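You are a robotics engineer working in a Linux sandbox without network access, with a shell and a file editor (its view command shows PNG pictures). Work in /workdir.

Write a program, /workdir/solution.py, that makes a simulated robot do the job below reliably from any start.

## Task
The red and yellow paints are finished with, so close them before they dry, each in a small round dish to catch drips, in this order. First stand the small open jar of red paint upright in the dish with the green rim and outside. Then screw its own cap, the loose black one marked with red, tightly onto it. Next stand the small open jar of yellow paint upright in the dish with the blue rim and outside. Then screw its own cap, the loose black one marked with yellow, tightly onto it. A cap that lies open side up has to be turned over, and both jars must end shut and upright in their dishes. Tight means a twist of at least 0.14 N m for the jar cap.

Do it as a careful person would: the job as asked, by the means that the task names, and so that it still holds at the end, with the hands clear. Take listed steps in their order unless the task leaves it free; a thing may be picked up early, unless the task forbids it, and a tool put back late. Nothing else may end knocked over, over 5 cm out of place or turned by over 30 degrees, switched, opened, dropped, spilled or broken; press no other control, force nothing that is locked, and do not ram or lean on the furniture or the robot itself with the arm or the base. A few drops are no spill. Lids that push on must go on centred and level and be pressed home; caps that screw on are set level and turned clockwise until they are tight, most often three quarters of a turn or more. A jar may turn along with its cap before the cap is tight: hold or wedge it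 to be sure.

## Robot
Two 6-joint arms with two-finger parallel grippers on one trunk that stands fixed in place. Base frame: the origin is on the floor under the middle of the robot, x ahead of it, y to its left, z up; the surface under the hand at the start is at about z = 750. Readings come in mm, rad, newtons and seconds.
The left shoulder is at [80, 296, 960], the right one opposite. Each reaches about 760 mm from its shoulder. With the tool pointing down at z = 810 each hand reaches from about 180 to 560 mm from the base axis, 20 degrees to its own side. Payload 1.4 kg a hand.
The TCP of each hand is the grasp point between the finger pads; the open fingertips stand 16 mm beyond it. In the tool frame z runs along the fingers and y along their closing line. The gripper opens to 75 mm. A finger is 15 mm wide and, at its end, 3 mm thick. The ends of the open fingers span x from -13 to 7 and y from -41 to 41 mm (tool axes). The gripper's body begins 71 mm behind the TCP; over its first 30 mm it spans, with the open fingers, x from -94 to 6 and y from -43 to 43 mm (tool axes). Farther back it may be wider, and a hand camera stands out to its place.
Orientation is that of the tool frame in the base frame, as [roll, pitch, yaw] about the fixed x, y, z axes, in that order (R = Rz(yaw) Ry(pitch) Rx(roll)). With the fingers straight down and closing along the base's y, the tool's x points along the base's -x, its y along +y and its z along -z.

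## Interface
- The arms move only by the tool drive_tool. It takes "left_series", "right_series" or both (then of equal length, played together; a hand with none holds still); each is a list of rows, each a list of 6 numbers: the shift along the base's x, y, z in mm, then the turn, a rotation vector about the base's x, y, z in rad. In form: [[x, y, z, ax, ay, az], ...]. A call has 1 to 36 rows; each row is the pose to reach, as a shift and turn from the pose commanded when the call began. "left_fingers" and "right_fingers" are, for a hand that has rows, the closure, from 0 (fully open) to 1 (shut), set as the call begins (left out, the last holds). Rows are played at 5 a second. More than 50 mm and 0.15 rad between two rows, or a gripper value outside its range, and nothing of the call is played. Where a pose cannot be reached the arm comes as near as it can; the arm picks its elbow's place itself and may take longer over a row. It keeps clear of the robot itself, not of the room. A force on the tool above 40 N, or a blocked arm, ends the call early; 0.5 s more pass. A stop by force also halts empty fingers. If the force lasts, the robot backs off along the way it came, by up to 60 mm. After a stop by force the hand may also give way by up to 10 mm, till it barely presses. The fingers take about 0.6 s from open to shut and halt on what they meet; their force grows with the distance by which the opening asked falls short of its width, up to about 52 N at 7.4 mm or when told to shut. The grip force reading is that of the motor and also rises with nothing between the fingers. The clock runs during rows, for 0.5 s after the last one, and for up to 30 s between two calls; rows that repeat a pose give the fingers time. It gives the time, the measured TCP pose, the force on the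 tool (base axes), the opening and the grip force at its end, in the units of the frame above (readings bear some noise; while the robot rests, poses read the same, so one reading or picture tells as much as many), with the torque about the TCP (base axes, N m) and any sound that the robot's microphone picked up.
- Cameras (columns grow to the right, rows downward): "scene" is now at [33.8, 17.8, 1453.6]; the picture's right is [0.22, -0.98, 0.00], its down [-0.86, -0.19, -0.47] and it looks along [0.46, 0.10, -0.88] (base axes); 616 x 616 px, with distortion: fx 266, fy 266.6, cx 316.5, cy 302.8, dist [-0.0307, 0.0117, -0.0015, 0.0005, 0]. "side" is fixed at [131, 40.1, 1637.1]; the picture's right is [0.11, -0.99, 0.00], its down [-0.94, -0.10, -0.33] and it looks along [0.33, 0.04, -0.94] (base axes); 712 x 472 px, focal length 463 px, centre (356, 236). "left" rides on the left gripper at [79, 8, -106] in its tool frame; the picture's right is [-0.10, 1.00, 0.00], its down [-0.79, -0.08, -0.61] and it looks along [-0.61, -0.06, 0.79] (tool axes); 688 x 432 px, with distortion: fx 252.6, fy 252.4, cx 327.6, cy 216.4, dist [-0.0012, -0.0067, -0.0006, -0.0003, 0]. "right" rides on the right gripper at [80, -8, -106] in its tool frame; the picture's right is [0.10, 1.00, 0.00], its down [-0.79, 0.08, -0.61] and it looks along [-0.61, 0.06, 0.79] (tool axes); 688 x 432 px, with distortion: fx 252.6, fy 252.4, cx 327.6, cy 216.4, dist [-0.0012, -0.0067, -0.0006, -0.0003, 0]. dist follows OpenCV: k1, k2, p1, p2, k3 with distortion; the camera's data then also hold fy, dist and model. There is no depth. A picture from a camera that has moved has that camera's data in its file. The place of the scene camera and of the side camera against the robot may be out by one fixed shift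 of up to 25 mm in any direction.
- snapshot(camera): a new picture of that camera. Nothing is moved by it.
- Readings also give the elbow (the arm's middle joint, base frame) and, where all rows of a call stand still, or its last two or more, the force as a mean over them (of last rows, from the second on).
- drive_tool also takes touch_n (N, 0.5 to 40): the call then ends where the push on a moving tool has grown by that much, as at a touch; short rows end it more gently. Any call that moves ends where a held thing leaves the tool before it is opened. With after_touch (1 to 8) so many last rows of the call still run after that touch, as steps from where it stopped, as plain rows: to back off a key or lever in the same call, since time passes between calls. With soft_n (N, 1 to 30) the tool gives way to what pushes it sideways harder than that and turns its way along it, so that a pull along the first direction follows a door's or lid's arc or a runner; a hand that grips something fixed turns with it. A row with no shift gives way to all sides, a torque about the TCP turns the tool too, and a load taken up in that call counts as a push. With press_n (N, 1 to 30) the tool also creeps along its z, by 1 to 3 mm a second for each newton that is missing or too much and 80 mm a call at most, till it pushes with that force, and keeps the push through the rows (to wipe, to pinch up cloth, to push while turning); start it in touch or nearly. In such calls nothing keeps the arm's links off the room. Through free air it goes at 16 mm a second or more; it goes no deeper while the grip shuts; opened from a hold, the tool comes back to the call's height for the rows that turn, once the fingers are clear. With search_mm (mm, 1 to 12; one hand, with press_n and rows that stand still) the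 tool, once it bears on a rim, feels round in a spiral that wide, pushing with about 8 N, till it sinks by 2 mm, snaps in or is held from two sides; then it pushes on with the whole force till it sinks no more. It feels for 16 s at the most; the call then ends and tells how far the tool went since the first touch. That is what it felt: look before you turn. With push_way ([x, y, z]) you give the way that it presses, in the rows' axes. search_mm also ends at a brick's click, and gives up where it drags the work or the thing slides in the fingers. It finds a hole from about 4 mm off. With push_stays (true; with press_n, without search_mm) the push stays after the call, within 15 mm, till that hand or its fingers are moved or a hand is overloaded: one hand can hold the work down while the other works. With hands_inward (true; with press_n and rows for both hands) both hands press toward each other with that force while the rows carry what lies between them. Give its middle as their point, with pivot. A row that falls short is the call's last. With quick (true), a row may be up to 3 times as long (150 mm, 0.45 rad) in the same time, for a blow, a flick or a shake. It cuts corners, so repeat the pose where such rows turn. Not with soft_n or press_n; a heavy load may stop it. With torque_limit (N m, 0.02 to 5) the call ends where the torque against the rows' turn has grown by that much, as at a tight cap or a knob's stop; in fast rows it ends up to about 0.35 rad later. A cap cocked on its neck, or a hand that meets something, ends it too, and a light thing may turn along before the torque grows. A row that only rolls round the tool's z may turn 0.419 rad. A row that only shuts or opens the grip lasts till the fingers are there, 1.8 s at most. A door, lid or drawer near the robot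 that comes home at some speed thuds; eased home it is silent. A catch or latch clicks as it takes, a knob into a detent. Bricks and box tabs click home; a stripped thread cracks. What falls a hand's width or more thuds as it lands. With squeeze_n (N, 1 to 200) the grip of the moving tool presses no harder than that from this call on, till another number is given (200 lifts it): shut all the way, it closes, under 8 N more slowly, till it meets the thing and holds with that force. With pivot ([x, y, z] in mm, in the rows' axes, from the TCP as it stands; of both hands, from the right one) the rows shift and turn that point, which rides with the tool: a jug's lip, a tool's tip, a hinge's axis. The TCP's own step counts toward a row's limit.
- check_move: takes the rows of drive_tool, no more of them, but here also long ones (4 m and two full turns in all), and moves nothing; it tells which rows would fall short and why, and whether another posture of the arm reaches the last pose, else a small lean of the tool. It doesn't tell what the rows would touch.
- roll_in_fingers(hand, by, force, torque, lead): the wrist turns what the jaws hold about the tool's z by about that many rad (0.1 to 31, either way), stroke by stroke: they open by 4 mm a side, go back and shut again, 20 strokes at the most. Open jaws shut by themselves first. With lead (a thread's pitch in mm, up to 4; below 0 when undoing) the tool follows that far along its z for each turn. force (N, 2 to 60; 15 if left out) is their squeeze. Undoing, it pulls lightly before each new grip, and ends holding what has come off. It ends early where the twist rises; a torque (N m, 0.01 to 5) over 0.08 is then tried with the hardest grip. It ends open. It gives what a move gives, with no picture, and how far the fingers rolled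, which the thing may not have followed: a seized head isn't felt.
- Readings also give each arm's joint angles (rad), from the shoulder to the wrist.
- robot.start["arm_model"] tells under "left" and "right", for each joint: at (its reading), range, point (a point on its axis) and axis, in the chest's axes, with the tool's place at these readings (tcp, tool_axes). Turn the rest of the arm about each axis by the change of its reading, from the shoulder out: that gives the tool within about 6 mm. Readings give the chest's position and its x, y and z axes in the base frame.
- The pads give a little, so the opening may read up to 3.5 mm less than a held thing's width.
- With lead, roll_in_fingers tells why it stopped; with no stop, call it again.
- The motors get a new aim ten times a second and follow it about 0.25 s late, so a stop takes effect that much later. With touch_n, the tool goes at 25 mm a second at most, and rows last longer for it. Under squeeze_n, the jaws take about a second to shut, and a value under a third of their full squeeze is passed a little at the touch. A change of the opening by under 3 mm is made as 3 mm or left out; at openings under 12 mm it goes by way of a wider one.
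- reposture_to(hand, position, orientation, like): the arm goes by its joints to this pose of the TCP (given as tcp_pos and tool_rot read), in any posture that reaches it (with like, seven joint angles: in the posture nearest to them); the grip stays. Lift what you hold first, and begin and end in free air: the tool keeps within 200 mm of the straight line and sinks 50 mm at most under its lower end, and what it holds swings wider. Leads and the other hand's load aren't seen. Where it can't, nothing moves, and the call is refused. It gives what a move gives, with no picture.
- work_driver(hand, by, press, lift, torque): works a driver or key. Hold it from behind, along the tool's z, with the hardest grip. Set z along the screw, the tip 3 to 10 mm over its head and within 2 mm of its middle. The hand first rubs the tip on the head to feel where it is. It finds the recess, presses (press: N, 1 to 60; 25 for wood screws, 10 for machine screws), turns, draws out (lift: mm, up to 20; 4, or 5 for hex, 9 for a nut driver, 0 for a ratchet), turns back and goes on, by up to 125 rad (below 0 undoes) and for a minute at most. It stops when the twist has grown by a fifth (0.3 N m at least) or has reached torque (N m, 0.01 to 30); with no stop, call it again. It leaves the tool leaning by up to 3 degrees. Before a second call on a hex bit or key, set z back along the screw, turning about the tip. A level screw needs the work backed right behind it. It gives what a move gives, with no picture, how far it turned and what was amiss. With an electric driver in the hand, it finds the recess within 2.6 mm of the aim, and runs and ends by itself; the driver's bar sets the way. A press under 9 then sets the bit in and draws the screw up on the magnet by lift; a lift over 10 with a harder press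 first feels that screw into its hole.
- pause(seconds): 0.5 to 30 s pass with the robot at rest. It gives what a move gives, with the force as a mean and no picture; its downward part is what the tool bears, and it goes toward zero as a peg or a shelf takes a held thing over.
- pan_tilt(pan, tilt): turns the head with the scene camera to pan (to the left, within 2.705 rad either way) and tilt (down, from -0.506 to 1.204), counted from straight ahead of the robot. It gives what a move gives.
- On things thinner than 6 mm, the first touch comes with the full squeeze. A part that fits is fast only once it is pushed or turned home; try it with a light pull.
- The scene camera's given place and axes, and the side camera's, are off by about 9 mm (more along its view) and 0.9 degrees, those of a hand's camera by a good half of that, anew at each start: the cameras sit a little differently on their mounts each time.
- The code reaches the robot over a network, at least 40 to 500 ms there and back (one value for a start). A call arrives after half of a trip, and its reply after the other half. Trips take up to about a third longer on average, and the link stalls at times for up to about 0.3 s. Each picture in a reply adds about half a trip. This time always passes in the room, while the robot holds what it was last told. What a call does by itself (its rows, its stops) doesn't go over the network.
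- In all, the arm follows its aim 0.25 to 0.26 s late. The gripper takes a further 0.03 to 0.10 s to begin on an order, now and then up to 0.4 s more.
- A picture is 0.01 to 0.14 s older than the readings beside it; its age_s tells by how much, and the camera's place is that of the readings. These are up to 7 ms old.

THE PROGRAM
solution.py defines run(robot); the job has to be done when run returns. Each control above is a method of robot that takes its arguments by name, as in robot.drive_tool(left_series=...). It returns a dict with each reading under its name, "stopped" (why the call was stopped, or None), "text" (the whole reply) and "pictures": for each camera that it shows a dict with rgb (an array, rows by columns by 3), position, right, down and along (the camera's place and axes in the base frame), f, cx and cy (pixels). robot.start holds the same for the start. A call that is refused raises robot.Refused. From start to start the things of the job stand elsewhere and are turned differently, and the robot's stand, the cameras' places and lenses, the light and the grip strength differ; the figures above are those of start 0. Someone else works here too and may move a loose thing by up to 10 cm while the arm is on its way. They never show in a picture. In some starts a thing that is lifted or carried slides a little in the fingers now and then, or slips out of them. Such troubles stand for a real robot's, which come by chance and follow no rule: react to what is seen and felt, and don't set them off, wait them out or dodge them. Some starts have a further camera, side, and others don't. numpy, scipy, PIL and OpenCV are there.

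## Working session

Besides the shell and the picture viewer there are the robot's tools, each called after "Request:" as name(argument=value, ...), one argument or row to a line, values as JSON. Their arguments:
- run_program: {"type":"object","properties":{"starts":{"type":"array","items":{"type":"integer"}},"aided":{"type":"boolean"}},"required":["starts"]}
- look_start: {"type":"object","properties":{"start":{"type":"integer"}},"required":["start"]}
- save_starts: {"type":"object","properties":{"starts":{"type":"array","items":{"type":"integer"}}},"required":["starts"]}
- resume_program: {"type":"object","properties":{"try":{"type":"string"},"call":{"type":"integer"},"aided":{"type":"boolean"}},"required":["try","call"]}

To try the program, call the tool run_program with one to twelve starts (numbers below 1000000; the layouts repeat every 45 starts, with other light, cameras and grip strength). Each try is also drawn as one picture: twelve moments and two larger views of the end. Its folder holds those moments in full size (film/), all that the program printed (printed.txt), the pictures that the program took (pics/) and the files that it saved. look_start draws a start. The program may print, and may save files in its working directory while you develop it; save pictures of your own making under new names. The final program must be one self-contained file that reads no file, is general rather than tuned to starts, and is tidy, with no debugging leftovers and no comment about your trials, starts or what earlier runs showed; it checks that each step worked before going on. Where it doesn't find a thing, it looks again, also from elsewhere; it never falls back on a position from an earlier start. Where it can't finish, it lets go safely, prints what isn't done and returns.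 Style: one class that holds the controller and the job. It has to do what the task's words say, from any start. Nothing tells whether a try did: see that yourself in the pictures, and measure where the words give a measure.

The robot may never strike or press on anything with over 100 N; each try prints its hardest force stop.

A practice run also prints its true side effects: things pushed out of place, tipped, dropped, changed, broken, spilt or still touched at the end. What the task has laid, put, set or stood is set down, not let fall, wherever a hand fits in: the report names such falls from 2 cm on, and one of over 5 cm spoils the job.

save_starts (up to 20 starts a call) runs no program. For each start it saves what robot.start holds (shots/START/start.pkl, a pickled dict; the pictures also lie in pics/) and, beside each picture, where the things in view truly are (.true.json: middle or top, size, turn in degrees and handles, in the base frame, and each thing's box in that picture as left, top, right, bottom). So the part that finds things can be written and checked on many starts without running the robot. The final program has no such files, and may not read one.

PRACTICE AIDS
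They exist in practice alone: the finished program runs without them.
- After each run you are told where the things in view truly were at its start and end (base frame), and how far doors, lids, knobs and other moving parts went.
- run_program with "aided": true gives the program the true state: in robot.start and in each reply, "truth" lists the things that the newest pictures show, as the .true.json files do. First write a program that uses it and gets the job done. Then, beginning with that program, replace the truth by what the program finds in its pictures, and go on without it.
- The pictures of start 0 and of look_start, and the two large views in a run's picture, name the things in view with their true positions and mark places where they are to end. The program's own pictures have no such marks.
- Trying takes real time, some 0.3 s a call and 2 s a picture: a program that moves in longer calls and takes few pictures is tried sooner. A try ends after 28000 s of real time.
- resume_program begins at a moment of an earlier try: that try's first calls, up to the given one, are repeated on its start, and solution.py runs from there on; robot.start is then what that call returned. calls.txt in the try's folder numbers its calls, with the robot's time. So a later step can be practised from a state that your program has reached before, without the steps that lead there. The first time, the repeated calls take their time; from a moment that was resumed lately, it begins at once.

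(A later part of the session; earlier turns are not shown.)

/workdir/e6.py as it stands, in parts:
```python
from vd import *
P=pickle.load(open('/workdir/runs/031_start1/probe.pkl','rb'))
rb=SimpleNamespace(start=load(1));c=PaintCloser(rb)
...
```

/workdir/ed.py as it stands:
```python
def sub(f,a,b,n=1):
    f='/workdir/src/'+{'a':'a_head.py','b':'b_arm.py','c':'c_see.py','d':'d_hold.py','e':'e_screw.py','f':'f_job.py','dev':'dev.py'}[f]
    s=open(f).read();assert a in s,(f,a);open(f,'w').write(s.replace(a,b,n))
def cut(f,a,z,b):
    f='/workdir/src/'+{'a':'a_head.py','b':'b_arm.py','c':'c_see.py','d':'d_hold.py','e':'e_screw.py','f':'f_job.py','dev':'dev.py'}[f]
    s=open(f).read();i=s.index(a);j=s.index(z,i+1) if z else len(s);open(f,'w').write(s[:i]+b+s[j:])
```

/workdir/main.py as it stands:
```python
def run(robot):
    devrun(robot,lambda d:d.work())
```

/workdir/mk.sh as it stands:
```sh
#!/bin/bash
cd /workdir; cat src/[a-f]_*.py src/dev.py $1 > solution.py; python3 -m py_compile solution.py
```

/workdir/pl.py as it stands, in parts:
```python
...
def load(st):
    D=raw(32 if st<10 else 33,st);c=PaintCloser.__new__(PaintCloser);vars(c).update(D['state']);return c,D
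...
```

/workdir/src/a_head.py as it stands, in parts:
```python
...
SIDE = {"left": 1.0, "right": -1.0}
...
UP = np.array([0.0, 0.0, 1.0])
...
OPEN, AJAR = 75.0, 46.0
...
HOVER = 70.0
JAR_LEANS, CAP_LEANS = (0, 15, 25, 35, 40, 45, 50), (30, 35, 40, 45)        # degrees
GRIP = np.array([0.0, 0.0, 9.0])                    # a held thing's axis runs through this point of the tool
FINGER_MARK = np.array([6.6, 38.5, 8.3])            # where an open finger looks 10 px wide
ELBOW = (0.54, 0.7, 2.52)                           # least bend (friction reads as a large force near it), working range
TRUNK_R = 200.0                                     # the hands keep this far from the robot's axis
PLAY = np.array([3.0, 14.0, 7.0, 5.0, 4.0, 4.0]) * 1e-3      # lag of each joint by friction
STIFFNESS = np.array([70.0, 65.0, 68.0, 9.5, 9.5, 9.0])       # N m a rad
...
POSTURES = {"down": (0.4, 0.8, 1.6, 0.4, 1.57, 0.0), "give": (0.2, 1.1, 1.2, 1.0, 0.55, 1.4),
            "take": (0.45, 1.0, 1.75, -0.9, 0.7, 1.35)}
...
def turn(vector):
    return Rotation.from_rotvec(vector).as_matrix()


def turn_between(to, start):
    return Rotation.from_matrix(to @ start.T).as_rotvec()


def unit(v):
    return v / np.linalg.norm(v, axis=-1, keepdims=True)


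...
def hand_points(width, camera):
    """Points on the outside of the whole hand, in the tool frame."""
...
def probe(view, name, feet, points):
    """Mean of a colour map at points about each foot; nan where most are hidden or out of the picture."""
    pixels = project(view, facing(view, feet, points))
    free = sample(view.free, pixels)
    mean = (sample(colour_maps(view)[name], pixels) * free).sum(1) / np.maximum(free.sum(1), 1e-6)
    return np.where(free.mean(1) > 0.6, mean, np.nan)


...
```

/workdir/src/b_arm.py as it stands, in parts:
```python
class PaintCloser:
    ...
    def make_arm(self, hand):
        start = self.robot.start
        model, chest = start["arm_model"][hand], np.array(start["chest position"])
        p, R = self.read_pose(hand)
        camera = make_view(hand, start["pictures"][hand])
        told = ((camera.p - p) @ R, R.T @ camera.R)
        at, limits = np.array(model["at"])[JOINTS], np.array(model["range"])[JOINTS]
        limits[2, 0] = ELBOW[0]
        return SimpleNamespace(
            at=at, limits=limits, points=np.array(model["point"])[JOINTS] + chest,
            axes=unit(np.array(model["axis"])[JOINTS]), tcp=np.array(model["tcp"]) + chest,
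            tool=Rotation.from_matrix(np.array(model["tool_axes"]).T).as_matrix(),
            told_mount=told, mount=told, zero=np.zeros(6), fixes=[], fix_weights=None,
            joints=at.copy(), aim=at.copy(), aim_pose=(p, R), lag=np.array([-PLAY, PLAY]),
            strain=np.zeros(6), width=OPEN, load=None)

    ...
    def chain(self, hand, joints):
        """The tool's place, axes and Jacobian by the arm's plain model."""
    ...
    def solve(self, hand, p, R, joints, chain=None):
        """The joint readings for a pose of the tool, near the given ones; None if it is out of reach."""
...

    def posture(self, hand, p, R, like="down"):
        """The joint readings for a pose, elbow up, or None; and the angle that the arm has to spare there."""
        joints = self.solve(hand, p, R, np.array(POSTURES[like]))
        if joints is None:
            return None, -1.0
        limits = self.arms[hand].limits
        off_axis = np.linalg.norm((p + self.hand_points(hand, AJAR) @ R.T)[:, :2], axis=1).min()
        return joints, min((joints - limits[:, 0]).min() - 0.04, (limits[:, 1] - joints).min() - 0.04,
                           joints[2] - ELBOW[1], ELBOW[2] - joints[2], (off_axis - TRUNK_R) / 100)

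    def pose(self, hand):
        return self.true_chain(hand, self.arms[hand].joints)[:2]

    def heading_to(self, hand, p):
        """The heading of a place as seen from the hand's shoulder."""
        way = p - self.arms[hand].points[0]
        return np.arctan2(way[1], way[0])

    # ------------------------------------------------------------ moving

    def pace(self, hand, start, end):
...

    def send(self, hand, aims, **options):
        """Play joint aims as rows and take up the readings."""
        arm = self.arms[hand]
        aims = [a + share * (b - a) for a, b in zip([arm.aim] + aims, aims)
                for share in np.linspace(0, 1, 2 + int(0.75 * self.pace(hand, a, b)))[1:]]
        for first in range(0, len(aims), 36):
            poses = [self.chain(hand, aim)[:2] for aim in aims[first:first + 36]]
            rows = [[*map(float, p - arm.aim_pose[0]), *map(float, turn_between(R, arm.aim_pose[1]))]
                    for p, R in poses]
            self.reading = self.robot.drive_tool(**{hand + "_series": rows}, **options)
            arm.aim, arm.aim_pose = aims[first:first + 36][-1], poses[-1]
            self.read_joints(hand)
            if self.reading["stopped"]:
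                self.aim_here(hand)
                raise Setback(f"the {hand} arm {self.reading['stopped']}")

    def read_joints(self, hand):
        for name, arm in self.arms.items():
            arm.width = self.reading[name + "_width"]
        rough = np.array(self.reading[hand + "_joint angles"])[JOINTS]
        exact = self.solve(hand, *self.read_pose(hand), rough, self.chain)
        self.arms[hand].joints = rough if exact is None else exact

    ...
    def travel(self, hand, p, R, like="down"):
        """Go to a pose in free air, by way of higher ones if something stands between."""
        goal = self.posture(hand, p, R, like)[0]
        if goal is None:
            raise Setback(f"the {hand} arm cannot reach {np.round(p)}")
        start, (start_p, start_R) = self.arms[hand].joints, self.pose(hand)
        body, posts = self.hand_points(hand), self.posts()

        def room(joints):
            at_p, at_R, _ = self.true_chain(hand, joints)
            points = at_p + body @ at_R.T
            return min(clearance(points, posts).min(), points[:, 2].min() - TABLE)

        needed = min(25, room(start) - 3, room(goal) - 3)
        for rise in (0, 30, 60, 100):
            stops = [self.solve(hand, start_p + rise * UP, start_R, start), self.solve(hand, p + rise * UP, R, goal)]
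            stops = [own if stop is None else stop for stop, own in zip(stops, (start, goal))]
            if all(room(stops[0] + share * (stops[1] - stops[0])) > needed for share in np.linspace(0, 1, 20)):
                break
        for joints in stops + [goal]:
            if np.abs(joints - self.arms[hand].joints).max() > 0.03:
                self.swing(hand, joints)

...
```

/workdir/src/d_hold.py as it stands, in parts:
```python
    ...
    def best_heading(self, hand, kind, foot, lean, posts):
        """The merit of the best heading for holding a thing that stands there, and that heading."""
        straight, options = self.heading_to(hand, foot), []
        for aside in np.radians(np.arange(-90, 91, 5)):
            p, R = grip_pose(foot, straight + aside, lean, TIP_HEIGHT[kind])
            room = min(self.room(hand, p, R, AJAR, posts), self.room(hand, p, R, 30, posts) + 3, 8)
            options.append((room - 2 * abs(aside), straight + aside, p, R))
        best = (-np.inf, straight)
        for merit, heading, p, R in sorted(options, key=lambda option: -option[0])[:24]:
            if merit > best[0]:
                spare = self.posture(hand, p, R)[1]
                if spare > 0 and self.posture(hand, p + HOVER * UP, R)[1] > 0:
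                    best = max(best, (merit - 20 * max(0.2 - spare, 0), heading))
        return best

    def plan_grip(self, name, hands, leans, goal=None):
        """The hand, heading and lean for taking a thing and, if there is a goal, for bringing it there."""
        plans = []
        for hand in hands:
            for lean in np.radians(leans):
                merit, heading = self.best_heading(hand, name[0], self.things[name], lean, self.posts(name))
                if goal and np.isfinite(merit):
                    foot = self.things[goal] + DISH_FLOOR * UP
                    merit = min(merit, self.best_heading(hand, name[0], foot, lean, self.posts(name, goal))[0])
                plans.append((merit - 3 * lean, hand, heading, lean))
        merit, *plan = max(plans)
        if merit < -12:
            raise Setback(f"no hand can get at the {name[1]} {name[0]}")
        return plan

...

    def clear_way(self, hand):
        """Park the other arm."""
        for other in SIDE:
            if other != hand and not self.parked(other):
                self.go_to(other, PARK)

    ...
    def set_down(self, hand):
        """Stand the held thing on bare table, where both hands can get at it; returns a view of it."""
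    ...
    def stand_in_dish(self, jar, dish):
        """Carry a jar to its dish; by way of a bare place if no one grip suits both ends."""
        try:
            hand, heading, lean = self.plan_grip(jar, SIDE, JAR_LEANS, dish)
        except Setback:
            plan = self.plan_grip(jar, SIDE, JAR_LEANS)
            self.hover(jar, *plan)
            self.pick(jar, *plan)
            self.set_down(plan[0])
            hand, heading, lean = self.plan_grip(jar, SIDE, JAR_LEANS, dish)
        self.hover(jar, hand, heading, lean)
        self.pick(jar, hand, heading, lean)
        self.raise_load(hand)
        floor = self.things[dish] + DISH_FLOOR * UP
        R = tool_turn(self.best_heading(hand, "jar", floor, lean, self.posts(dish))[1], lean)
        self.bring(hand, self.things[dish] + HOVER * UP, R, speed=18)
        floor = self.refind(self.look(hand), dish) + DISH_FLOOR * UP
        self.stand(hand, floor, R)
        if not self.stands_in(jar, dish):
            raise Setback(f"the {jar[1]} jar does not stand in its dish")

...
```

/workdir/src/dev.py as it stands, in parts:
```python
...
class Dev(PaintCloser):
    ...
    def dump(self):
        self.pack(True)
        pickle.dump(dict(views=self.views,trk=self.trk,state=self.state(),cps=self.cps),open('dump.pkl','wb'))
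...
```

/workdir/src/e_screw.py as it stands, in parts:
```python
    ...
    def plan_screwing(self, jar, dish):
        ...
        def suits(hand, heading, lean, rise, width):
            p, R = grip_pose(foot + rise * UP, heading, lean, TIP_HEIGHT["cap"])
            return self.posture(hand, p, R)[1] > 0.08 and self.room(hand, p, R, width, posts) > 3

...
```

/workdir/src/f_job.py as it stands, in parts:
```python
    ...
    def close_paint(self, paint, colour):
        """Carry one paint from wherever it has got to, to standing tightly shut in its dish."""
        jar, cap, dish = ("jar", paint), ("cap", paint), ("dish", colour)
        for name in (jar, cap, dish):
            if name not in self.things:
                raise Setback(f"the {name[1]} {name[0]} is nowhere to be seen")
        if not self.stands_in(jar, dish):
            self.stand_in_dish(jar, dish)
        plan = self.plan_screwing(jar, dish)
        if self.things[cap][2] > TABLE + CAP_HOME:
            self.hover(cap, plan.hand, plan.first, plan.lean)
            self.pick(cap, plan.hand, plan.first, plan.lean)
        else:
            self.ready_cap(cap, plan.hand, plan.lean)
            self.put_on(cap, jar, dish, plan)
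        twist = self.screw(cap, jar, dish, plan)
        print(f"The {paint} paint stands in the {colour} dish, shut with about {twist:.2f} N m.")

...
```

```bash
cd /workdir && cat > pl2.py <<'EOF'
from pl import *
import collections,re
P=pickle.load(open('runs/031_start1/probe.pkl','rb'))+pickle.load(open('runs/034_start1/probe.pkl','rb'))
c,D=load(1)
print(collections.Counter(re.sub(r'[\d.]+','#',t)[:110] for *_,t in P).most_common(8))
print(c.arms['left'].points,c.arms['left'].axes.round(2),c.arms['left'].tcp)
def jp(hand,joints):
    arm=c.arms[hand];R,shift,points=np.eye(3),np.zeros(3),[]
    for point,axis,step in zip(arm.points,arm.axes,turn(arm.axes*(joints-arm.at)[:,None])):
        points.append(R@point+shift);shift,R=shift+R@(point-step@point),R@step
    return np.array(points)
rows=[]
for h,foot,lean,aside,q,p,R,t in P:
    p,R,_=c.chain(h,q);pts=p+c.hand_points(h,75)@R.T;r=np.linalg.norm(pts[:,:2],axis=1);k=r.argmin();J=jp(h,q)
    fa=np.linspace(J[2],J[3],8);fr=np.linalg.norm(fa[:,:2],axis=1).min()
    m=re.search(r'short by ([\d.]+)',t)
    rows.append((r[k],fr,np.linalg.norm(J[4][:2]),q[2],0 if m is None else float(m.group(1))+.01,pts[k],k,np.degrees(lean),np.degrees(aside),q,t))
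pickle.dump(rows,open('rows.pkl','wb'))
A=np.array([r[:5] for r in rows])
for lo in range(100,230,10):
    s=''
    for e0,e1 in ((0,2.0),(2.0,2.3),(2.3,2.45),(2.45,2.52),(2.52,2.58),(2.58,3)):
        m=(A[:,0]>=lo)&(A[:,0]<lo+10)&(A[:,3]>=e0)&(A[:,3]<e1);s+='  %3d/%3d'%((A[m,4]>0).sum(),m.sum())
    print(lo,s)
for r in sorted(rows,key=lambda r:-r[0]):
    if r[4]>0 and r[3]<2.5 and r[0]>150: print('%.0f fore %.0f wr %.0f el %.2f short %.0f'%r[:5],r[5].round(),r[6],'%d %d'%r[7:9],r[9].round(2))
EOF
./py pl2.py
```

```text
[('every row is in reach', 1093), ("right hand would fall short: row # (row #: the arm would meet the robot's body; short by # mm and # rad; no cl", 156), ("left hand would fall short: row # (row #: the arm would meet the robot's body; short by # mm and # rad; no cle", 149), ("left hand would fall short: row #, # (row #: the arm would meet the robot's body; short by # mm and # rad; ano", 1), ("right hand would fall short: row #, # (row #: the arm would meet the robot's body; short by # mm and # rad; no", 1)]
[[  59.9  300.   919.1]
 [  77.1  289.7  960. ]
 [ 138.9  252.8 1214. ]
 [ 354.2  124.3 1240.9]
 [ 387.9  104.3 1166.7]
 [ 353.7  124.4 1131.6]] [[ 0.    0.   -1.  ]
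 [ 0.51  0.86  0.  ]
 [ 0.51  0.86  0.  ]
 [ 0.51  0.86  0.  ]
 [ 0.86 -0.51 -0.  ]
 [ 0.01  0.    1.  ]] [ 308.8  124.1 1000.9]
100     3/ 12    4/ 11    2/  4    0/  1    0/  0    1/  1
110     4/ 10   11/ 16    4/  4    1/  1    0/  0    2/  2
120    12/ 23   11/ 23    6/  7    2/  2    2/  3    2/  2
130    18/ 34   11/ 28    7/  9    3/  3    1/  1    0/  0
140    17/ 35   12/ 28    5/ 16    0/  1    1/  2    4/  5
150    10/ 29   10/ 33    6/ 13    5/  8    0/  4    6/  7
160     8/ 40    4/ 22    2/ 13    2/  9    0/  2    6/  8
170     4/ 61    2/ 32    7/ 17    3/  4    1/  1    4/  5
180     1/ 42    0/ 28    2/ 14    0/  5    4/ 10    2/  4
190     0/ 26    0/ 33    0/ 12    2/ 10    3/ 10    4/  5
200     0/ 21    0/ 15    1/ 13    2/  8    2/  8    2/  5
210     0/ 12    0/ 20    0/  6    0/  8    0/  1    4/ 17
220     0/  8    0/ 11    1/ 14    0/ 13    0/  8    3/  9
247 fore 300 wr 348 el 2.45 short 29 [ 181. -168.  947.] 117 0 -19 [ 0.39 -0.21  2.45  0.9   1.57  0.26]
223 fore 286 wr 317 el 2.42 short 24 [157. 158. 947.] 113 0 5 [ 0.56 -0.17  2.42  0.89  1.57  0.07]
207 fore 279 wr 294 el 2.49 short 8 [ 166. -123.  947.] 129 0 41 [ 0.62 -0.26  2.49  0.91  1.57 -0.56]
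203 fore 257 wr 281 el 2.43 short 14 [179. -95. 882.] 123 0 13 [ 0.77  0.14  2.43  0.57  1.57 -0.19]
188 fore 152 wr 286 el 1.21 short 21 [ 157. -103.  882.] 119 0 -61 [ 1.25  0.91  1.21  1.03  1.57 -1.  ]
186 fore 243 wr 274 el 2.42 short 9 [ 167.   82. 1031.] 163 29 26 [0.85 0.18 2.42 0.08 1.83 0.48]
182 fore 245 wr 259 el 2.41 short 30 [153.  99. 847.] 125 -20 -49 [ 0.84  0.28  2.41  0.76  1.74 -0.5 ]
179 fore 243 wr 269 el 2.49 short 25 [ 157.  -87. 1020.] 157 35 -27 [ 0.85  0.16  2.49 -0.03  1.9   0.51]
178 fore 231 wr 255 el 2.43 short 20 [173. -43. 850.] 117 20 -13 [0.91 0.25 2.43 0.12 1.66 0.25]
178 fore 246 wr 263 el 2.42 short 10 [152.  93. 866.] 125 -10 -58 [ 0.84  0.19  2.42  0.65  1.69 -0.74]
178 fore 251 wr 272 el 2.47 short 13 [150. -96. 855.] 129 0 68 [ 0.8   0.23  2.47  0.44  1.57 -1.03]
178 fore 227 wr 250 el 2.43 short 20 [174. -35. 850.] 117 20 -20 [0.93 0.25 2.43 0.13 1.7  0.36]
177 fore 178 wr 271 el 1.61 short 15 [168. -56. 855.] 119 0 -48 [ 1.15  0.75  1.61  0.78  1.57 -0.77]
177 fore 241 wr 257 el 2.44 short 30 [169.  52. 882.] 125 0 -26 [ 0.86  0.13  2.44  0.57  1.57 -0.38]
176 fore 235 wr 253 el 2.31 short 10 [157. -80. 892.] 122 0 21 [ 0.89  0.09  2.31  0.74  1.57 -0.31]
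175 fore 181 wr 287 el 1.69 short 15 [155. -83. 964.] 156 40 49 [1.14 0.77 1.69 0.25 2.14 0.87]
174 fore 189 wr 282 el 1.70 short 53 [151. -87. 819.] 134 29 69 [1.1  0.72 1.7  0.58 2.08 1.28]
174 fore 157 wr 269 el 1.37 short 33 [137. 107. 841.] 128 -10 58 [ 1.23  0.84  1.37  1.04  1.71 -0.88]
174 fore 242 wr 267 el 2.45 short 10 [137. 106. 854.] 134 29 39 [0.86 0.15 2.45 0.16 1.94 0.73]
171 fore 212 wr 268 el 2.10 short 3 [ 171.   -1. 1031.] 157 29 -31 [1.01 0.41 2.1  0.2  1.87 0.55]
171 fore 264 wr 303 el 2.37 short 4 [161. -56. 851.] 134 20 -79 [0.73 0.28 2.37 0.45 1.92 1.44]
171 fore 233 wr 259 el 2.23 short 4 [146. -89. 892.] 116 0 3 [ 0.9   0.16  2.23  0.75  1.57 -0.05]
170 fore 217 wr 267 el 1.95 short 16 [154.  71. 854.] 113 -20 -15 [ 0.98  0.65  1.95  0.89  1.64 -0.18]
170 fore 161 wr 267 el 1.40 short 12 [151.  78. 847.] 129 -20 73 [ 1.22  0.86  1.4   1.06  1.87 -1.02]
167 fore 220 wr 238 el 2.28 short 17 [144. -85. 847.] 129 -20 72 [ 0.97  0.35  2.28  0.73  1.84 -0.87]
167 fore 220 wr 249 el 2.26 short 11 [153.  65. 856.] 112 10 -14 [ 0.97  0.25  2.26  0.46  1.53 -0.23]
166 fore 223 wr 265 el 2.14 short 27 [165. -22. 985.] 163 35 -82 [0.95 0.49 2.14 0.56 2.18 1.66]
165 fore 227 wr 253 el 2.33 short 7 [153. -62. 881.] 117 10 -3 [0.93 0.21 2.33 0.44 1.58 0.06]
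165 fore 220 wr 260 el 2.30 short 28 [160.  39. 993.] 163 35 26 [ 0.97  0.4   2.3  -0.11  1.87  0.46]
164 fore 155 wr 261 el 1.43 short 44 [150. -66. 823.] 118 -10 -50 [ 1.24  0.87  1.43  0.97  1.69 -0.74]
164 fore 226 wr 237 el 2.48 short 36 [152.  62. 889.] 119 10 -7 [ 0.94  0.08  2.48  0.41  1.55 -0.12]
164 fore 178 wr 278 el 1.53 short 12 [162. -21. 917.] 135 0 -9 [1.15 0.73 1.53 0.88 1.57 0.15]
163 fore 207 wr 248 el 1.97 short 14 [158. -40. 864.] 123 -20 29 [ 1.03  0.55  1.97  0.95  1.69 -0.34]
163 fore 219 wr 243 el 2.19 short 9 [153.  56. 847.] 125 -20 -56 [ 0.97  0.42  2.19  0.81  1.79 -0.66]
162 fore 225 wr 292 el 1.98 short 5 [160. -27. 851.] 134 20 72 [0.94 0.53 1.98 0.54 1.91 1.3 ]
162 fore 148 wr 260 el 1.33 short 37 [134. -91. 847.] 125 -20 -71 [ 1.26  0.9   1.33  1.1   1.87 -1.  ]
161 fore 229 wr 245 el 2.50 short 19 [112. 117. 856.] 138 20 32 [0.92 0.2  2.5  0.15 1.76 0.57]
161 fore 224 wr 279 el 1.92 short 13 [152. -53. 831.] 116 -20 -3 [0.95 0.66 1.92 0.91 1.55 0.05]
160 fore 217 wr 259 el 2.12 short 10 [154.  41. 855.] 125 0 -82 [ 0.98  0.46  2.12  0.56  1.57 -1.3 ]
160 fore 225 wr 250 el 2.27 short 26 [140.  77. 857.] 112 0 0 [0.94 0.26 2.27 0.6  1.57 0.01]
159 fore 251 wr 259 el 2.50 short 6 [147. -61. 953.] 128 20 31 [ 0.8  -0.29  2.5   0.64  1.38 -0.57]
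159 fore 226 wr 242 el 2.50 short 10 [ 137.  -82. 1031.] 157 29 -31 [0.94 0.11 2.5  0.1  1.88 0.59]
159 fore 215 wr 258 el 2.03 short 19 [146. -63. 858.] 116 -10 7 [ 0.99  0.46  2.03  0.82  1.59 -0.09]
158 fore 223 wr 241 el 2.39 short 25 [138.  78. 881.] 113 10 0 [ 0.95  0.16  2.39  0.42  1.57 -0.01]
158 fore 221 wr 243 el 2.49 short 9 [158.   1. 891.] 119 45 -25 [ 0.96  0.25  2.49 -0.3   1.17 -0.44]
158 fore 223 wr 234 el 2.43 short 34 [128.  92. 839.] 125 -10 -72 [ 0.95  0.3   2.43  0.51  1.71 -0.96]
158 fore 236 wr 245 el 2.36 short 11 [141.  70. 947.] 125 0 -38 [ 0.89 -0.09  2.36  0.88  1.57 -0.55]
157 fore 158 wr 252 el 1.56 short 30 [142.  68. 882.] 123 0 47 [ 1.23  0.71  1.56  0.87  1.57 -0.76]
156 fore 205 wr 238 el 2.26 short 19 [152. -34. 826.] 116 20 23 [ 1.03  0.36  2.26  0.2   1.43 -0.41]
156 fore 148 wr 267 el 1.20 short 39 [153. -31. 858.] 112 -20 -38 [ 1.26  0.97  1.2   1.28  1.74 -0.5 ]
155 fore 208 wr 268 el 2.05 short 21 [151.  36. 856.] 138 20 27 [1.02 0.49 2.05 0.29 1.73 0.47]
154 fore 195 wr 271 el 1.84 short 18 [138.  69. 861.] 128 20 63 [ 1.08  0.61  1.84  0.54  1.25 -1.12]
154 fore 225 wr 237 el 2.39 short 9 [138.  68. 916.] 113 10 22 [ 0.94 -0.    2.39  0.59  1.63  0.36]
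154 fore 150 wr 250 el 1.41 short 45 [129. -84. 847.] 125 -20 -65 [ 1.26  0.85  1.41  1.09  1.85 -0.9 ]
153 fore 213 wr 250 el 2.16 short 24 [146. -46. 855.] 129 0 83 [ 1.    0.44  2.16  0.54  1.57 -1.32]
153 fore 223 wr 238 el 2.22 short 4 [150. -31. 947.] 129 0 33 [ 0.96  0.04  2.22  0.87  1.57 -0.49]
153 fore 225 wr 292 el 2.01 short 11 [153.   3. 851.] 134 20 56 [0.94 0.51 2.01 0.44 1.87 1.01]
153 fore 200 wr 235 el 2.18 short 29 [146.  45. 829.] 112 10 -21 [ 1.06  0.41  2.18  0.39  1.51 -0.36]
153 fore 217 wr 270 el 1.84 short 4 [152. -20. 923.] 116 -10 -16 [0.98 0.39 1.84 1.08 1.53 0.22]
153 fore 183 wr 250 el 1.77 short 17 [148. -38. 866.] 125 -10 -63 [ 1.13  0.62  1.77  0.86  1.71 -0.93]
152 fore 214 wr 250 el 2.17 short 23 [146. -43. 855.] 129 0 79 [ 0.99  0.44  2.17  0.54  1.57 -1.26]
152 fore 169 wr 260 el 1.62 short 43 [134.  71. 855.] 117 0 -8 [1.18 0.75 1.62 0.77 1.57 0.14]
152 fore 166 wr 243 el 1.78 short 45 [138. -63. 862.] 119 10 -39 [ 1.19  0.64  1.78  0.58  1.46 -0.66]
152 fore 172 wr 260 el 1.56 short 17 [136.  67. 917.] 117 0 -8 [1.17 0.62 1.56 0.96 1.57 0.14]
151 fore 214 wr 263 el 1.86 short 6 [147. -36. 923.] 116 -10 -5 [1.   0.37 1.86 1.08 1.56 0.08]
151 fore 216 wr 225 el 2.44 short 11 [130.  76. 912.] 113 20 0 [ 0.98 -0.05  2.44  0.4   1.57 -0.02]
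150 fore 212 wr 237 el 2.30 short 20 [148. -24. 854.] 117 10 -20 [1.01 0.33 2.3  0.35 1.63 0.35]
```

```bash
cd /workdir && grep -n "posture(" src/*.py && python3 - <<'EOF'
from ed import *
sub('a',"(30, 35, 40, 45)        # degrees","(30, 35, 40, 45, 50)    # degrees")
sub('a',"""ELBOW = (0.54, 0.7, 2.52)                           # least bend (friction reads as a large force near it), working range
TRUNK_R = 200.0                                     # the hands keep this far from the robot's axis
""","""LEAST_BEND = 0.54                                   # of an elbow; straighter, its friction reads as a large force
TRUNK_R = (140.0, 215.0)                            # from the robot's axis: never clear of it, always clear
""")
sub('b',"limits[2, 0] = ELBOW[0]","limits[2, 0] = LEAST_BEND")
cut('b',"    def posture(self","    def pose(self",'''    def posture(self, hand, p, R, like="down"):
        """The joint readings for a pose, elbow up, or None."""
        return self.solve(hand, p, R, np.array(POSTURES[like]))

    def spare(self, hand, p, R):
        """The angle that the arm has to spare at a pose; below zero if it is out of reach or meets the robot."""
        joints, limits = self.posture(hand, p, R), self.arms[hand].limits
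        off_axis = np.linalg.norm((p + self.hand_points(hand, AJAR) @ R.T)[:, :2], axis=1).min()
        if joints is None or off_axis < TRUNK_R[0]:
            return -1.0
        if off_axis < TRUNK_R[1] or joints[0] > 1.1 or joints[2] > 2.3:
            nearer = self.solve(hand, p - 12 * unit(p * [1, 1, 0]), R, joints)
            if nearer is None:
                return -1.0
            rows = self.rows(hand, np.linspace(self.arms[hand].aim, nearer, 4)[1:])
            if "short" in self.robot.check_move(**{hand + "_series": rows})["text"]:
                return -1.0
        return min((joints - limits[:, 0]).min(), (limits[:, 1] - joints).min()) - 0.08

''')
sub('b','''    def send(self, hand''','''    def rows(self, hand, aims):
        """Joint aims as shifts and turns from the pose that the tool was last told."""
        start_p, start_R = self.arms[hand].aim_pose
        return [[*map(float, p - start_p), *map(float, turn_between(R, start_R))]
                for p, R, _ in (self.chain(hand, aim) for aim in aims)]

    def send(self, hand''')
cut('b',"            poses = [self.chain(hand, aim)[:2] for aim in aims[first","            self.read_joints(hand)\n            if self.reading",'''            part = aims[first:first + 36]
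            self.reading = self.robot.drive_tool(**{hand + "_series": self.rows(hand, part)}, **options)
            arm.aim, arm.aim_pose = part[-1], self.chain(hand, part[-1])[:2]
''')
sub('b',"goal = self.posture(hand, p, R, like)[0]","goal = self.posture(hand, p, R, like)")
sub('d',"""                spare = self.posture(hand, p, R)[1]
                if spare > 0 and self.posture(hand, p + HOVER * UP, R)[1] > 0:
                    best = max(best, (merit - 20 * max(0.2 - spare, 0), heading))""","""                spare = self.spare(hand, p, R)
                if spare > 0 and self.spare(hand, p + HOVER * UP, R) > 0:
                    best = max(best, (merit - 20 * max(0.28 - spare, 0), heading))""")
sub('d',"if merit < -12:","if merit < (-3 if goal else -12):")
sub('d','''    def clear_way(self, hand):
        """Park the other arm."""''','''    def clear_way(self, hand=None):
        """Park the arms, but for this one."""''')
sub('d','''        try:
            hand, heading, lean = self.plan_grip(jar, SIDE, JAR_LEANS, dish)
''','''        try:
            self.clear_way()
            hand, heading, lean = self.plan_grip(jar, SIDE, JAR_LEANS, dish)
''')
sub('d','''            self.set_down(plan[0])
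''','''            self.set_down(plan[0])
            self.clear_way()
''')
sub('e',"return self.posture(hand, p, R)[1] > 0.08 and self.room(hand, p, R, width, posts) > 3","return self.room(hand, p, R, width, posts) > 3 and self.spare(hand, p, R) > 0.15")
sub('f',"        plan = self.plan_screwing","        self.clear_way()\n        plan = self.plan_screwing")
EOF
./mk.sh main.py; grep -n "ELBOW\|posture(" src/*.py
```

```text
src/b_arm.py:89:    def posture(self, hand, p, R, like="down"):
src/b_arm.py:217:        goal = self.posture(hand, p, R, like)[0]
src/d_hold.py:22:                spare = self.posture(hand, p, R)[1]
src/d_hold.py:23:                if spare > 0 and self.posture(hand, p + HOVER * UP, R)[1] > 0:
src/e_screw.py:10:            return self.posture(hand, p, R)[1] > 0.08 and self.room(hand, p, R, width, posts) > 3
src/b_arm.py:89:    def posture(self, hand, p, R, like="down"):
src/b_arm.py:95:        joints, limits = self.posture(hand, p, R), self.arms[hand].limits
src/b_arm.py:230:        goal = self.posture(hand, p, R, like)
```

Request:
run_program(
  starts=[18,11],
  aided=true,
)

```text
start 18: the program ran to its end; ended at 782 s after 779 calls; force stops 0; side effects: none; picture: runs/035_start18/film.png
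truly, at the start (base frame, mm): 
truly, at the end (base frame, mm): paint jar middle [248.0, 86.0, 776.0], turned 83.0 degrees; mixing dish middle [244.0, 87.0, 765.0], turned 165.0 degrees; paint jar middle [388.0, -143.0, 776.0], turned -12.0 degrees; mixing dish middle [397.0, -148.0, 765.0], turned 20.0 degrees; jar cap middle [388.0, -143.0, 791.0], turned 133.0 degrees; number block middle [499.0, 354.0, 767.0], turned -95.0 degrees; jar cap middle [248.0, 86.0, 791.0], turned 169.0 degrees; number block middle [495.0, 292.0, 767.0], turned -78.0 degrees; fine brush middle [551.0, -435.0, 759.0], turned 0.0 degrees; round brush middle [551.0, -413.0, 760.0], turned 0.0 degrees; thick brush middle [551.0, -457.0, 761.0], turned 0.0 degrees; jar cap middle [519.0, -176.0, 783.0], turned -55.0 degrees; number block middle [499.0, 230.0, 767.0], turned -93.0 degrees; paint jar middle [519.0, -176.0, 768.0], turned -55.0 degrees; letter block middle [560.0, 360.0, 767.0], turned -83.0 degrees; brush rest middle [595.0, -435.0, 758.0], turned -90.0 degrees
The red paint stands in the green dish, shut with about 0.18 N m.
The yellow paint stands in the blue dish, shut with about 0.19 N m.

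start 11: the program ran to its end; ended at 1087 s after 967 calls; force stops 0; side effects: none; picture: runs/035_start11/film.png
truly, at the start (base frame, mm): 
truly, at the end (base frame, mm): paint jar middle [297.0, 52.0, 776.0], turned 75.0 degrees; mixing dish middle [291.0, 45.0, 765.0], turned -45.0 degrees; paint jar middle [246.0, -156.0, 776.0], turned 11.0 degrees; mixing dish middle [252.0, -160.0, 765.0], turned -135.0 degrees; jar cap middle [246.0, -156.0, 791.0], turned 29.0 degrees; number block middle [499.0, 354.0, 767.0], turned -95.0 degrees; number block middle [495.0, 292.0, 767.0], turned -78.0 degrees; number block middle [499.0, 230.0, 767.0], turned -93.0 degrees; letter block middle [560.0, 360.0, 767.0], turned -83.0 degrees; jar cap middle [297.0, 52.0, 791.0], turned 79.0 degrees; fine brush middle [551.0, -435.0, 759.0], turned 0.0 degrees; letter block middle [564.0, 298.0, 767.0], turned -99.0 degrees; round brush middle [551.0, -413.0, 760.0], turned 0.0 degrees; thick brush middle [551.0, -457.0, 761.0], turned 0.0 degrees; jar cap middle [519.0, -176.0, 783.0], turned -55.0 degrees; letter block middle [560.0, 236.0, 767.0], turned -86.0 degrees
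The red paint stands in the green dish, shut with about 0.18 N m.
The yellow paint stands in the blue dish, shut with about 0.21 N m.
```

```bash
cd /workdir; grep -v "look\|sight_cap\|find_within" runs/035_start18/dev.txt | cut -c1-230 | tr -s ' '
```

```text
 64.8 CP 0 call 32 stand_in_dish
 64.8 plan_grip [('jar', 'red'), (0, 15, 25, 35, 40, 45, 50), ('dish', 'green')] -> ['right', np.float64(-0.01906427511143788), np.float64(0.2617993877991494)] cpu 3.1
 107.8 refind [('jar', 'red')] -> [ 533.24 -138.81 750. ] cpu 0.0
 111.5 refind [('jar', 'red')] -> [ 531.73 -137.79 750. ] cpu 0.0
 116.7 pick [('jar', 'red'), 'right', np.float64(-0.01906427511143788), np.float64(0.2617993877991494)] -> None cpu 0.2
 125.2 refind [('dish', 'green')] -> [246.44 78.55 750. ] cpu 0.0
 143.8 lower ['right', array([246.44, 78.55, 758. ])] -> None cpu 0.1
 148.8 refind [('jar', 'red')] -> [246.36 77.55 758. ] cpu 0.0
 148.8 stand_in_dish [('jar', 'red'), ('dish', 'green')] -> None cpu 4.2
 155.4 plan_screwing [('jar', 'red'), ('dish', 'green')] -> namespace(hand='left', lean=np.float64(0.0), first=np.float64(0.5229903523048521), last=np.float64(-1.7459376752877762), hooks=[np.float64(-0.0006084232934466804), np.flo
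 155.4 CP 1 call 447 ready_cap
 155.4 plan_grip [('cap', 'red'), (30, 35, 40, 45, 50)] -> ['right', np.float64(0.5618691443345932), np.float64(0.5235987755982988)] cpu 1.7
 212.1 refind [('cap', 'red')] -> [516.94 -14.5 750. ] cpu 0.0
 215.0 refind [('cap', 'red')] -> [517.09 -14.28 750. ] cpu 0.0
 219.8 pick [('cap', 'red'), 'right', np.float64(0.5618691443345932), np.float64(0.5235987755982988)] -> None cpu 0.3
 219.8 CP 2 call 454 hand_over
 254.0 hand_over ['right'] -> left cpu 1.0
 285.9 lower ['left', array([380., 0., 750.])] -> None cpu 0.1
 290.9 refind [('cap', 'red')] -> [381.26 0.7 750. ] cpu 0.0
 290.9 set_down ['left'] -> cpu 0.8
 290.9 ready_cap [('cap', 'red'), 'left', np.float64(0.0)] -> None cpu 4.1
 290.9 CP 3 call 490 put_on
 290.9 plan_grip [('cap', 'red')] -> ['left', np.float64(-0.7498498267715301), np.float64(0.0)] cpu 0.1
 292.7 refind [('cap', 'red')] -> [381.36 0.63 750. ] cpu 0.0
 295.4 refind [('cap', 'red')] -> [381.23 0.63 750. ] cpu 0.0
 300.2 pick [('cap', 'red'), 'left', np.float64(-0.7498498267715301), np.float64(0.0)] -> None cpu 0.2
 307.2 refind [('jar', 'red')] -> [246.43 78.61 758. ] cpu 0.0
 314.5 above [-6.1 0.9 8.62] hd 0.1 tilt [-19.9 -0.3] F [1.1, -1.6, -0.8] roll 1 30.7 
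 320.2 down [ 9.25 -0.86 -5.86] hd -0.3 tilt [-0.3 0.2] F [1.0, -0.4, 5.2] roll -5 30.7 
 320.2 put_on [('cap', 'red'), ('jar', 'red'), ('dish', 'green')] -> None cpu 0.9
 320.2 CP 4 call 505 screw
 320.2 before [255.47 77.73 38.47] hd -0.3 tilt [-0.3 0.3] F [1.0, -0.4, 5.2] roll -5 30.7 v29 REL 50 c 253,88,794 y26 t0 i 244,87,765 y166 t0 j 253,88,776 y-24 t0
 326.2 turned twist 0.015 [254.63 76.4 38.37] hd -100.0 tilt [-1. 0.6] F [2.9, -1.5, 10.8] roll -5 30.7 
 327.4 after [249.42 79.58 39.14] hd -100.0 tilt [0.3 0.1] F [0.4, -0.3, -1.0] roll -4 30.7 v30 REL -45 c 247,89,793 y-73 t0 i 244,87,765 y166 t0 j 247,89,776 y-28 t0
 341.8 before [252.06 80.42 37.26] hd 29.9 tilt [ 0.1 -0.2] F [-3.1, 1.5, 0.1] roll -4 30.7 v32 REL -45 c 248,89,793 y-73 t0 i 244,87,765 y166 t0 j 248,89,776 y-28 t0
 349.1 turned twist 0.025 [249.54 77.76 36.77] hd -99.5 tilt [-0.1 0.2] F [2.3, -0.7, 10.2] roll -6 30.7 
 350.4 after [244.5 81.51 37.29] hd -100.2 tilt [ 0.3 -0.4] F [2.4, -2.7, -2.2] roll -2 30.7 v33 REL -170 c 242,92,792 y157 t0 i 244,87,765 y166 t0 j 242,92,776 y-33 t0
 370.9 before [246.39 82.15 36.45] hd 30.4 tilt [ 0.1 -0.4] F [-1.4, 0.5, 0.8] roll 0 31.0 v35 REL -170 c 242,91,792 y157 t0 i 244,87,765 y166 t0 j 242,91,776 y-33 t0
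 378.3 turned twist 0.109 [247.2 80.89 36.4 ] hd -99.0 tilt [-0.2 -0.4] F [1.4, 0.3, 10.2] roll -16 31.0 
 379.6 after [245.82 80.09 37.03] hd -99.6 tilt [ 0.3 -0.1] F [-0.6, 1.2, -1.8] roll -6 31.0 v36 REL 107 c 243,91,791 y28 t0 i 244,87,765 y166 t0 j 243,91,776 y-79 t0
 393.7 before [248.42 80.84 35.83] hd 29.9 tilt [-0.1 0.1] F [2.0, -0.5, 0.7] roll -3 31.0 v38 REL 107 c 244,90,791 y28 t0 i 244,87,765 y166 t0 j 244,90,776 y-79 t0
 401.0 turned twist 0.121 [246.72 77.02 36.6 ] hd -99.2 tilt [0.2 0.3] F [1.9, -2.6, 10.8] roll -17 31.0 
 402.3 after [247.01 78.29 36.95] hd -99.7 tilt [-0. -0.1] F [-0.2, -0.1, 1.7] roll -11 31.0 v39 REL 106 c 244,88,791 y-101 t0 i 244,87,765 y165 t0 j 244,88,776 y153 t0
 414.6 before [248.5 77.97 35.33] hd -12.3 tilt [ 0. -0.1] F [-0.7, -0.3, 0.9] roll 1 31.3 v41 REL 105 c 245,87,791 y-102 t0 i 244,87,765 y165 t0 j 245,87,776 y153 t0
 417.6 press 29.1 31.6 [246.58 82.23 30.67] hd -12.2 tilt [ 0.5 -1.2] F [1.9, -1.8, 30.5] roll 0 31.3 
 421.1 turned twist 0.181 [243.69 82.48 30.57] hd -56.2 tilt [ 1.4 -1.2] F [-0.4, 0.1, 34.8] roll -23 31.3 
 422.6 after [248.59 76.29 36.46] hd -57.2 tilt [-0.1 -0. ] F [1.0, -1.5, -2.6] roll -12 31.3 v42 REL 87 c 246,87,792 y-146 t0 i 244,87,765 y165 t0 j 246,87,777 y127 t0
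 433.1 before [250.74 76.88 35.35] hd -12.3 tilt [-0.1 -0.1] F [0.7, -0.8, 1.5] roll 1 31.3 v44 REL 87 c 246,86,791 y-146 t0 i 244,87,765 y165 t0 j 246,86,776 y127 t0
 436.1 press 29.7 31.5 [248.27 80.37 29.97] hd -12.4 tilt [ 0.5 -1.2] F [0.0, 0.5, 31.8] roll 0 31.3 
 439.6 turned twist 0.180 [245.27 83.09 30.72] hd -55.9 tilt [ 1.7 -1.2] F [0.3, 1.0, 33.9] roll -23 31.3 
 441.0 after [251.4 75.88 36.75] hd -57.1 tilt [-0. 0.2] F [2.9, -2.6, -1.2] roll -9 31.3 v45 REL 86 c 249,86,792 y169 t0 i 244,87,765 y165 t0 j 249,86,777 y83 t0
 446.3 refind [('cap', 'red')] -> [250.56 78.73 785. ] cpu 0.0
 446.3 refind [('dish', 'green')] -> [246.75 79.66 750. ] cpu 0.0
 446.3 screw [('cap', 'red'), ('jar', 'red'), ('dish', 'green')] -> 0.18075046871637232 cpu 1.1
 446.3 CP 5 call 572 stand_in_dish
 450.9 plan_grip [('jar', 'yellow'), (0, 15, 25, 35, 40, 45, 50), ('dish', 'blue')] -> ['right', np.float64(0.11654929601154054), np.float64(0.4363323129985824)] cpu 3.4
 462.0 refind [('jar', 'yellow')] -> [ 599.64 -139.64 750. ] cpu 0.0
 464.5 refind [('jar', 'yellow')] -> [ 599.51 -140.14 750. ] cpu 0.0
 469.7 pick [('jar', 'yellow'), 'right', np.float64(0.11654929601154054), np.float64(0.4363323129985824)] -> None cpu 0.2
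 476.4 refind [('dish', 'blue')] -> [ 389.29 -164.42 750. ] cpu 0.0
 495.4 lower ['right', array([ 389.29, -164.42, 758. ])] -> None cpu 0.1
 500.4 refind [('jar', 'yellow')] -> [ 391.34 -163.21 758. ] cpu 0.0
 500.4 stand_in_dish [('jar', 'yellow'), ('dish', 'blue')] -> None cpu 4.6
 504.5 plan_screwing [('jar', 'yellow'), ('dish', 'blue')] -> namespace(hand='right', lean=np.float64(0.0), first=np.float64(1.78841598518468), last=np.float64(-1.0041108180062472), hooks=[np.float64(1.78841598518468), np.float64(
 504.5 CP 6 call 634 ready_cap
 504.5 plan_grip [('cap', 'yellow'), (30, 35, 40, 45, 50)] -> ['left', np.float64(-0.5254064256925266), np.float64(0.6981317007977318)] cpu 2.0
 519.2 refind [('cap', 'yellow')] -> [609.88 -18.29 750. ] cpu 0.0
 523.2 refind [('cap', 'yellow')] -> [609.41 -19.2 750. ] cpu 0.0
 534.3 pick [('cap', 'yellow'), 'left', np.float64(-0.5254064256925266), np.float64(0.6981317007977318)] -> None cpu 0.2
 534.3 CP 7 call 648 hand_over
 570.3 hand_over ['left'] -> right cpu 1.0
 604.2 lower ['right', array([380., 0., 750.])] -> None cpu 0.1
 609.2 refind [('cap', 'yellow')] -> [380.56 0.32 750. ] cpu 0.0
 609.2 set_down ['right'] -> cpu 0.8
 609.2 ready_cap [('cap', 'yellow'), 'right', np.float64(0.0)] -> None cpu 4.3
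 609.2 CP 8 call 687 put_on
 609.2 plan_grip [('cap', 'yellow')] -> ['right', np.float64(0.7533077541301472), np.float64(0.0)] cpu 0.1
 611.1 refind [('cap', 'yellow')] -> [380.72 0.2 750. ] cpu 0.0
 613.8 refind [('cap', 'yellow')] -> [380.67 0.22 750. ] cpu 0.0
 618.8 pick [('cap', 'yellow'), 'right', np.float64(0.7533077541301472), np.float64(0.0)] -> None cpu 0.2
 626.9 refind [('jar', 'yellow')] -> [ 391.15 -163.33 758. ] cpu 0.0
 635.0 above [ 1.93 -5.37 8.25] hd 102.7 tilt [ 4.1 -18.9] F [4.4, 1.6, -1.3] roll -2 30.7 
 640.7 down [-1.34 8.29 -7.75] hd 102.1 tilt [-0.1 -0.1] F [0.3, -0.6, 3.7] roll 2 30.7 
 640.7 put_on [('cap', 'yellow'), ('jar', 'yellow'), ('dish', 'blue')] -> None cpu 0.9
 640.7 CP 9 call 703 screw
 640.7 before [ 390.72 -153.9 36.4 ] hd 102.1 tilt [-0.2 -0.2] F [0.3, -0.6, 3.7] roll 2 30.7 v63 REL 103 c 398,-138,794 y27 t0 i 397,-148,765 y23 t0 j 398,-138,776 y-76 t0
 650.0 turned twist 0.053 [ 392.3 -157.79 34.42] hd -57.1 tilt [-0.4 -0.2] F [2.7, 1.5, 9.1] roll 9 30.7 
 651.2 after [ 387.05 -159.28 36.78] hd -57.7 tilt [ 0.8 -0.1] F [1.0, 1.0, -1.4] roll 2 30.7 v64 REL -48 c 394,-142,793 y-133 t1 i 397,-148,765 y22 t0 j 394,-142,776 y-85 t1
 667.2 before [ 385.58 -157.83 36.76] hd 102.6 tilt [ 0.1 -0. ] F [-0.6, -1.3, -0.1] roll 5 31.0 v66 REL -48 c 394,-143,793 y-133 t0 i 397,-148,765 y22 t0 j 394,-143,776 y-85 t0
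 676.4 turned twist 0.059 [ 387.78 -160.74 33.45] hd -56.9 tilt [ 0.4 -0.2] F [1.3, 1.2, 7.3] roll 10 31.0 
 677.7 after [ 389.29 -163.17 36.94] hd -57.7 tilt [ 0.3 -0. ] F [1.2, 0.4, -1.4] roll 4 31.0 v67 REL 166 c 396,-146,793 y68 t0 i 397,-148,765 y22 t0 j 396,-146,777 y-98 t0
 694.9 before [ 390.54 -159.46 35.81] hd 102.4 tilt [-0.1 -0.1] F [-1.1, -1.0, 0.9] roll 1 31.3 v69 REL 165 c 398,-145,791 y67 t0 i 397,-148,765 y22 t0 j 399,-145,776 y-98 t0
 704.2 turned twist 0.089 [ 388.61 -164.5 33.8 ] hd -57.0 tilt [0.4 0.2] F [1.7, 0.8, 10.2] roll 13 31.3 
 705.4 after [ 387.92 -162.92 36.09] hd -57.8 tilt [ 0.3 -0.1] F [0.5, 0.3, -2.0] roll 0 31.3 v70 REL 163 c 395,-147,791 y-92 t0 i 397,-148,765 y22 t0 j 395,-147,776 y105 t0
 718.3 before [ 387.69 -160.95 34.81] hd 45.4 tilt [-0.1 -0. ] F [2.4, 0.8, -0.1] roll 0 31.3 v72 REL 163 c 395,-146,791 y-92 t0 i 397,-148,765 y22 t0 j 395,-146,776 y105 t0
 721.4 press 24.3 37.8 [ 382.04 -162.24 22.3 ] hd 45.5 tilt [1.2 0.4] F [-1.3, -1.4, 34.1] roll -1 31.3 
 724.8 turned twist 0.193 [ 382.24 -164.85 22.19] hd 1.6 tilt [1. 1.3] F [1.2, 2.0, 36.9] roll 25 31.3 
 726.5 after [ 386.51 -161.68 36.01] hd 0.1 tilt [0.5 0.2] F [-2.7, -0.8, -1.4] roll 5 31.3 v73 REL 145 c 393,-145,793 y-138 t1 i 397,-148,765 y21 t0 j 393,-145,777 y77 t1
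 739.8 before [ 385.21 -158.59 34.84] hd 44.7 tilt [-0.1 0.1] F [3.9, 1.6, -1.1] roll 0 31.0 v75 REL 146 c 392,-144,791 y-137 t0 i 397,-148,765 y21 t0 j 393,-144,776 y77 t0
 742.7 press 25.4 36.2 [ 379.58 -159.9 22.36] hd 44.7 tilt [1.3 0.4] F [-3.2, -1.7, 34.2] roll -1 31.0 
 746.2 turned twist 0.141 [ 377.87 -161.84 22.63] hd 1.3 tilt [1.2 1.1] F [0.5, 1.7, 34.6] roll 20 31.0 
 747.9 after [ 385.09 -160.31 36.26] hd -0.2 tilt [ 0.3 -0.1] F [-0.4, 0.8, -2.8] roll 6 31.0 v76 REL 145 c 391,-144,793 y178 t0 i 397,-148,765 y21 t0 j 391,-144,778 y33 t0
 758.7 before [ 384.02 -157.91 35.27] hd 44.7 tilt [-0.1 0.1] F [4.9, 1.9, -0.1] roll 1 30.7 v78 REL 146 c 391,-143,791 y178 t0 i 397,-148,765 y21 t0 j 391,-143,776 y32 t0
 761.8 press 26.6 34.5 [ 378.26 -159.09 23.39] hd 44.7 tilt [1.1 0.4] F [-1.9, -0.2, 32.1] roll 0 30.7 
 765.2 turned twist 0.154 [ 377.5 -161.54 23.45] hd 1.3 tilt [1.1 1.2] F [-0.1, 1.7, 31.7] roll 21 30.7 
 766.9 after [ 382.2 -159.05 37.18] hd 0.2 tilt [ 0.5 -0.2] F [2.6, 1.4, -3.2] roll 10 30.7 v79 REL 145 c 389,-143,793 y133 t1 i 397,-148,765 y20 t0 j 389,-143,778 y-12 t1
 772.2 refind [('cap', 'yellow')] -> [ 381.9 -158.4 785. ] cpu 0.0
 772.2 refind [('dish', 'blue')] -> [ 389.11 -164.13 750. ] cpu 0.0
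 772.2 screw [('cap', 'yellow'), ('jar', 'yellow'), ('dish', 'blue')] -> 0.19330940529867427 cpu 1.1
 772.2 CP 10 call 775 free_hands
 777.4 free_hands [] -> None cpu 0.0
```

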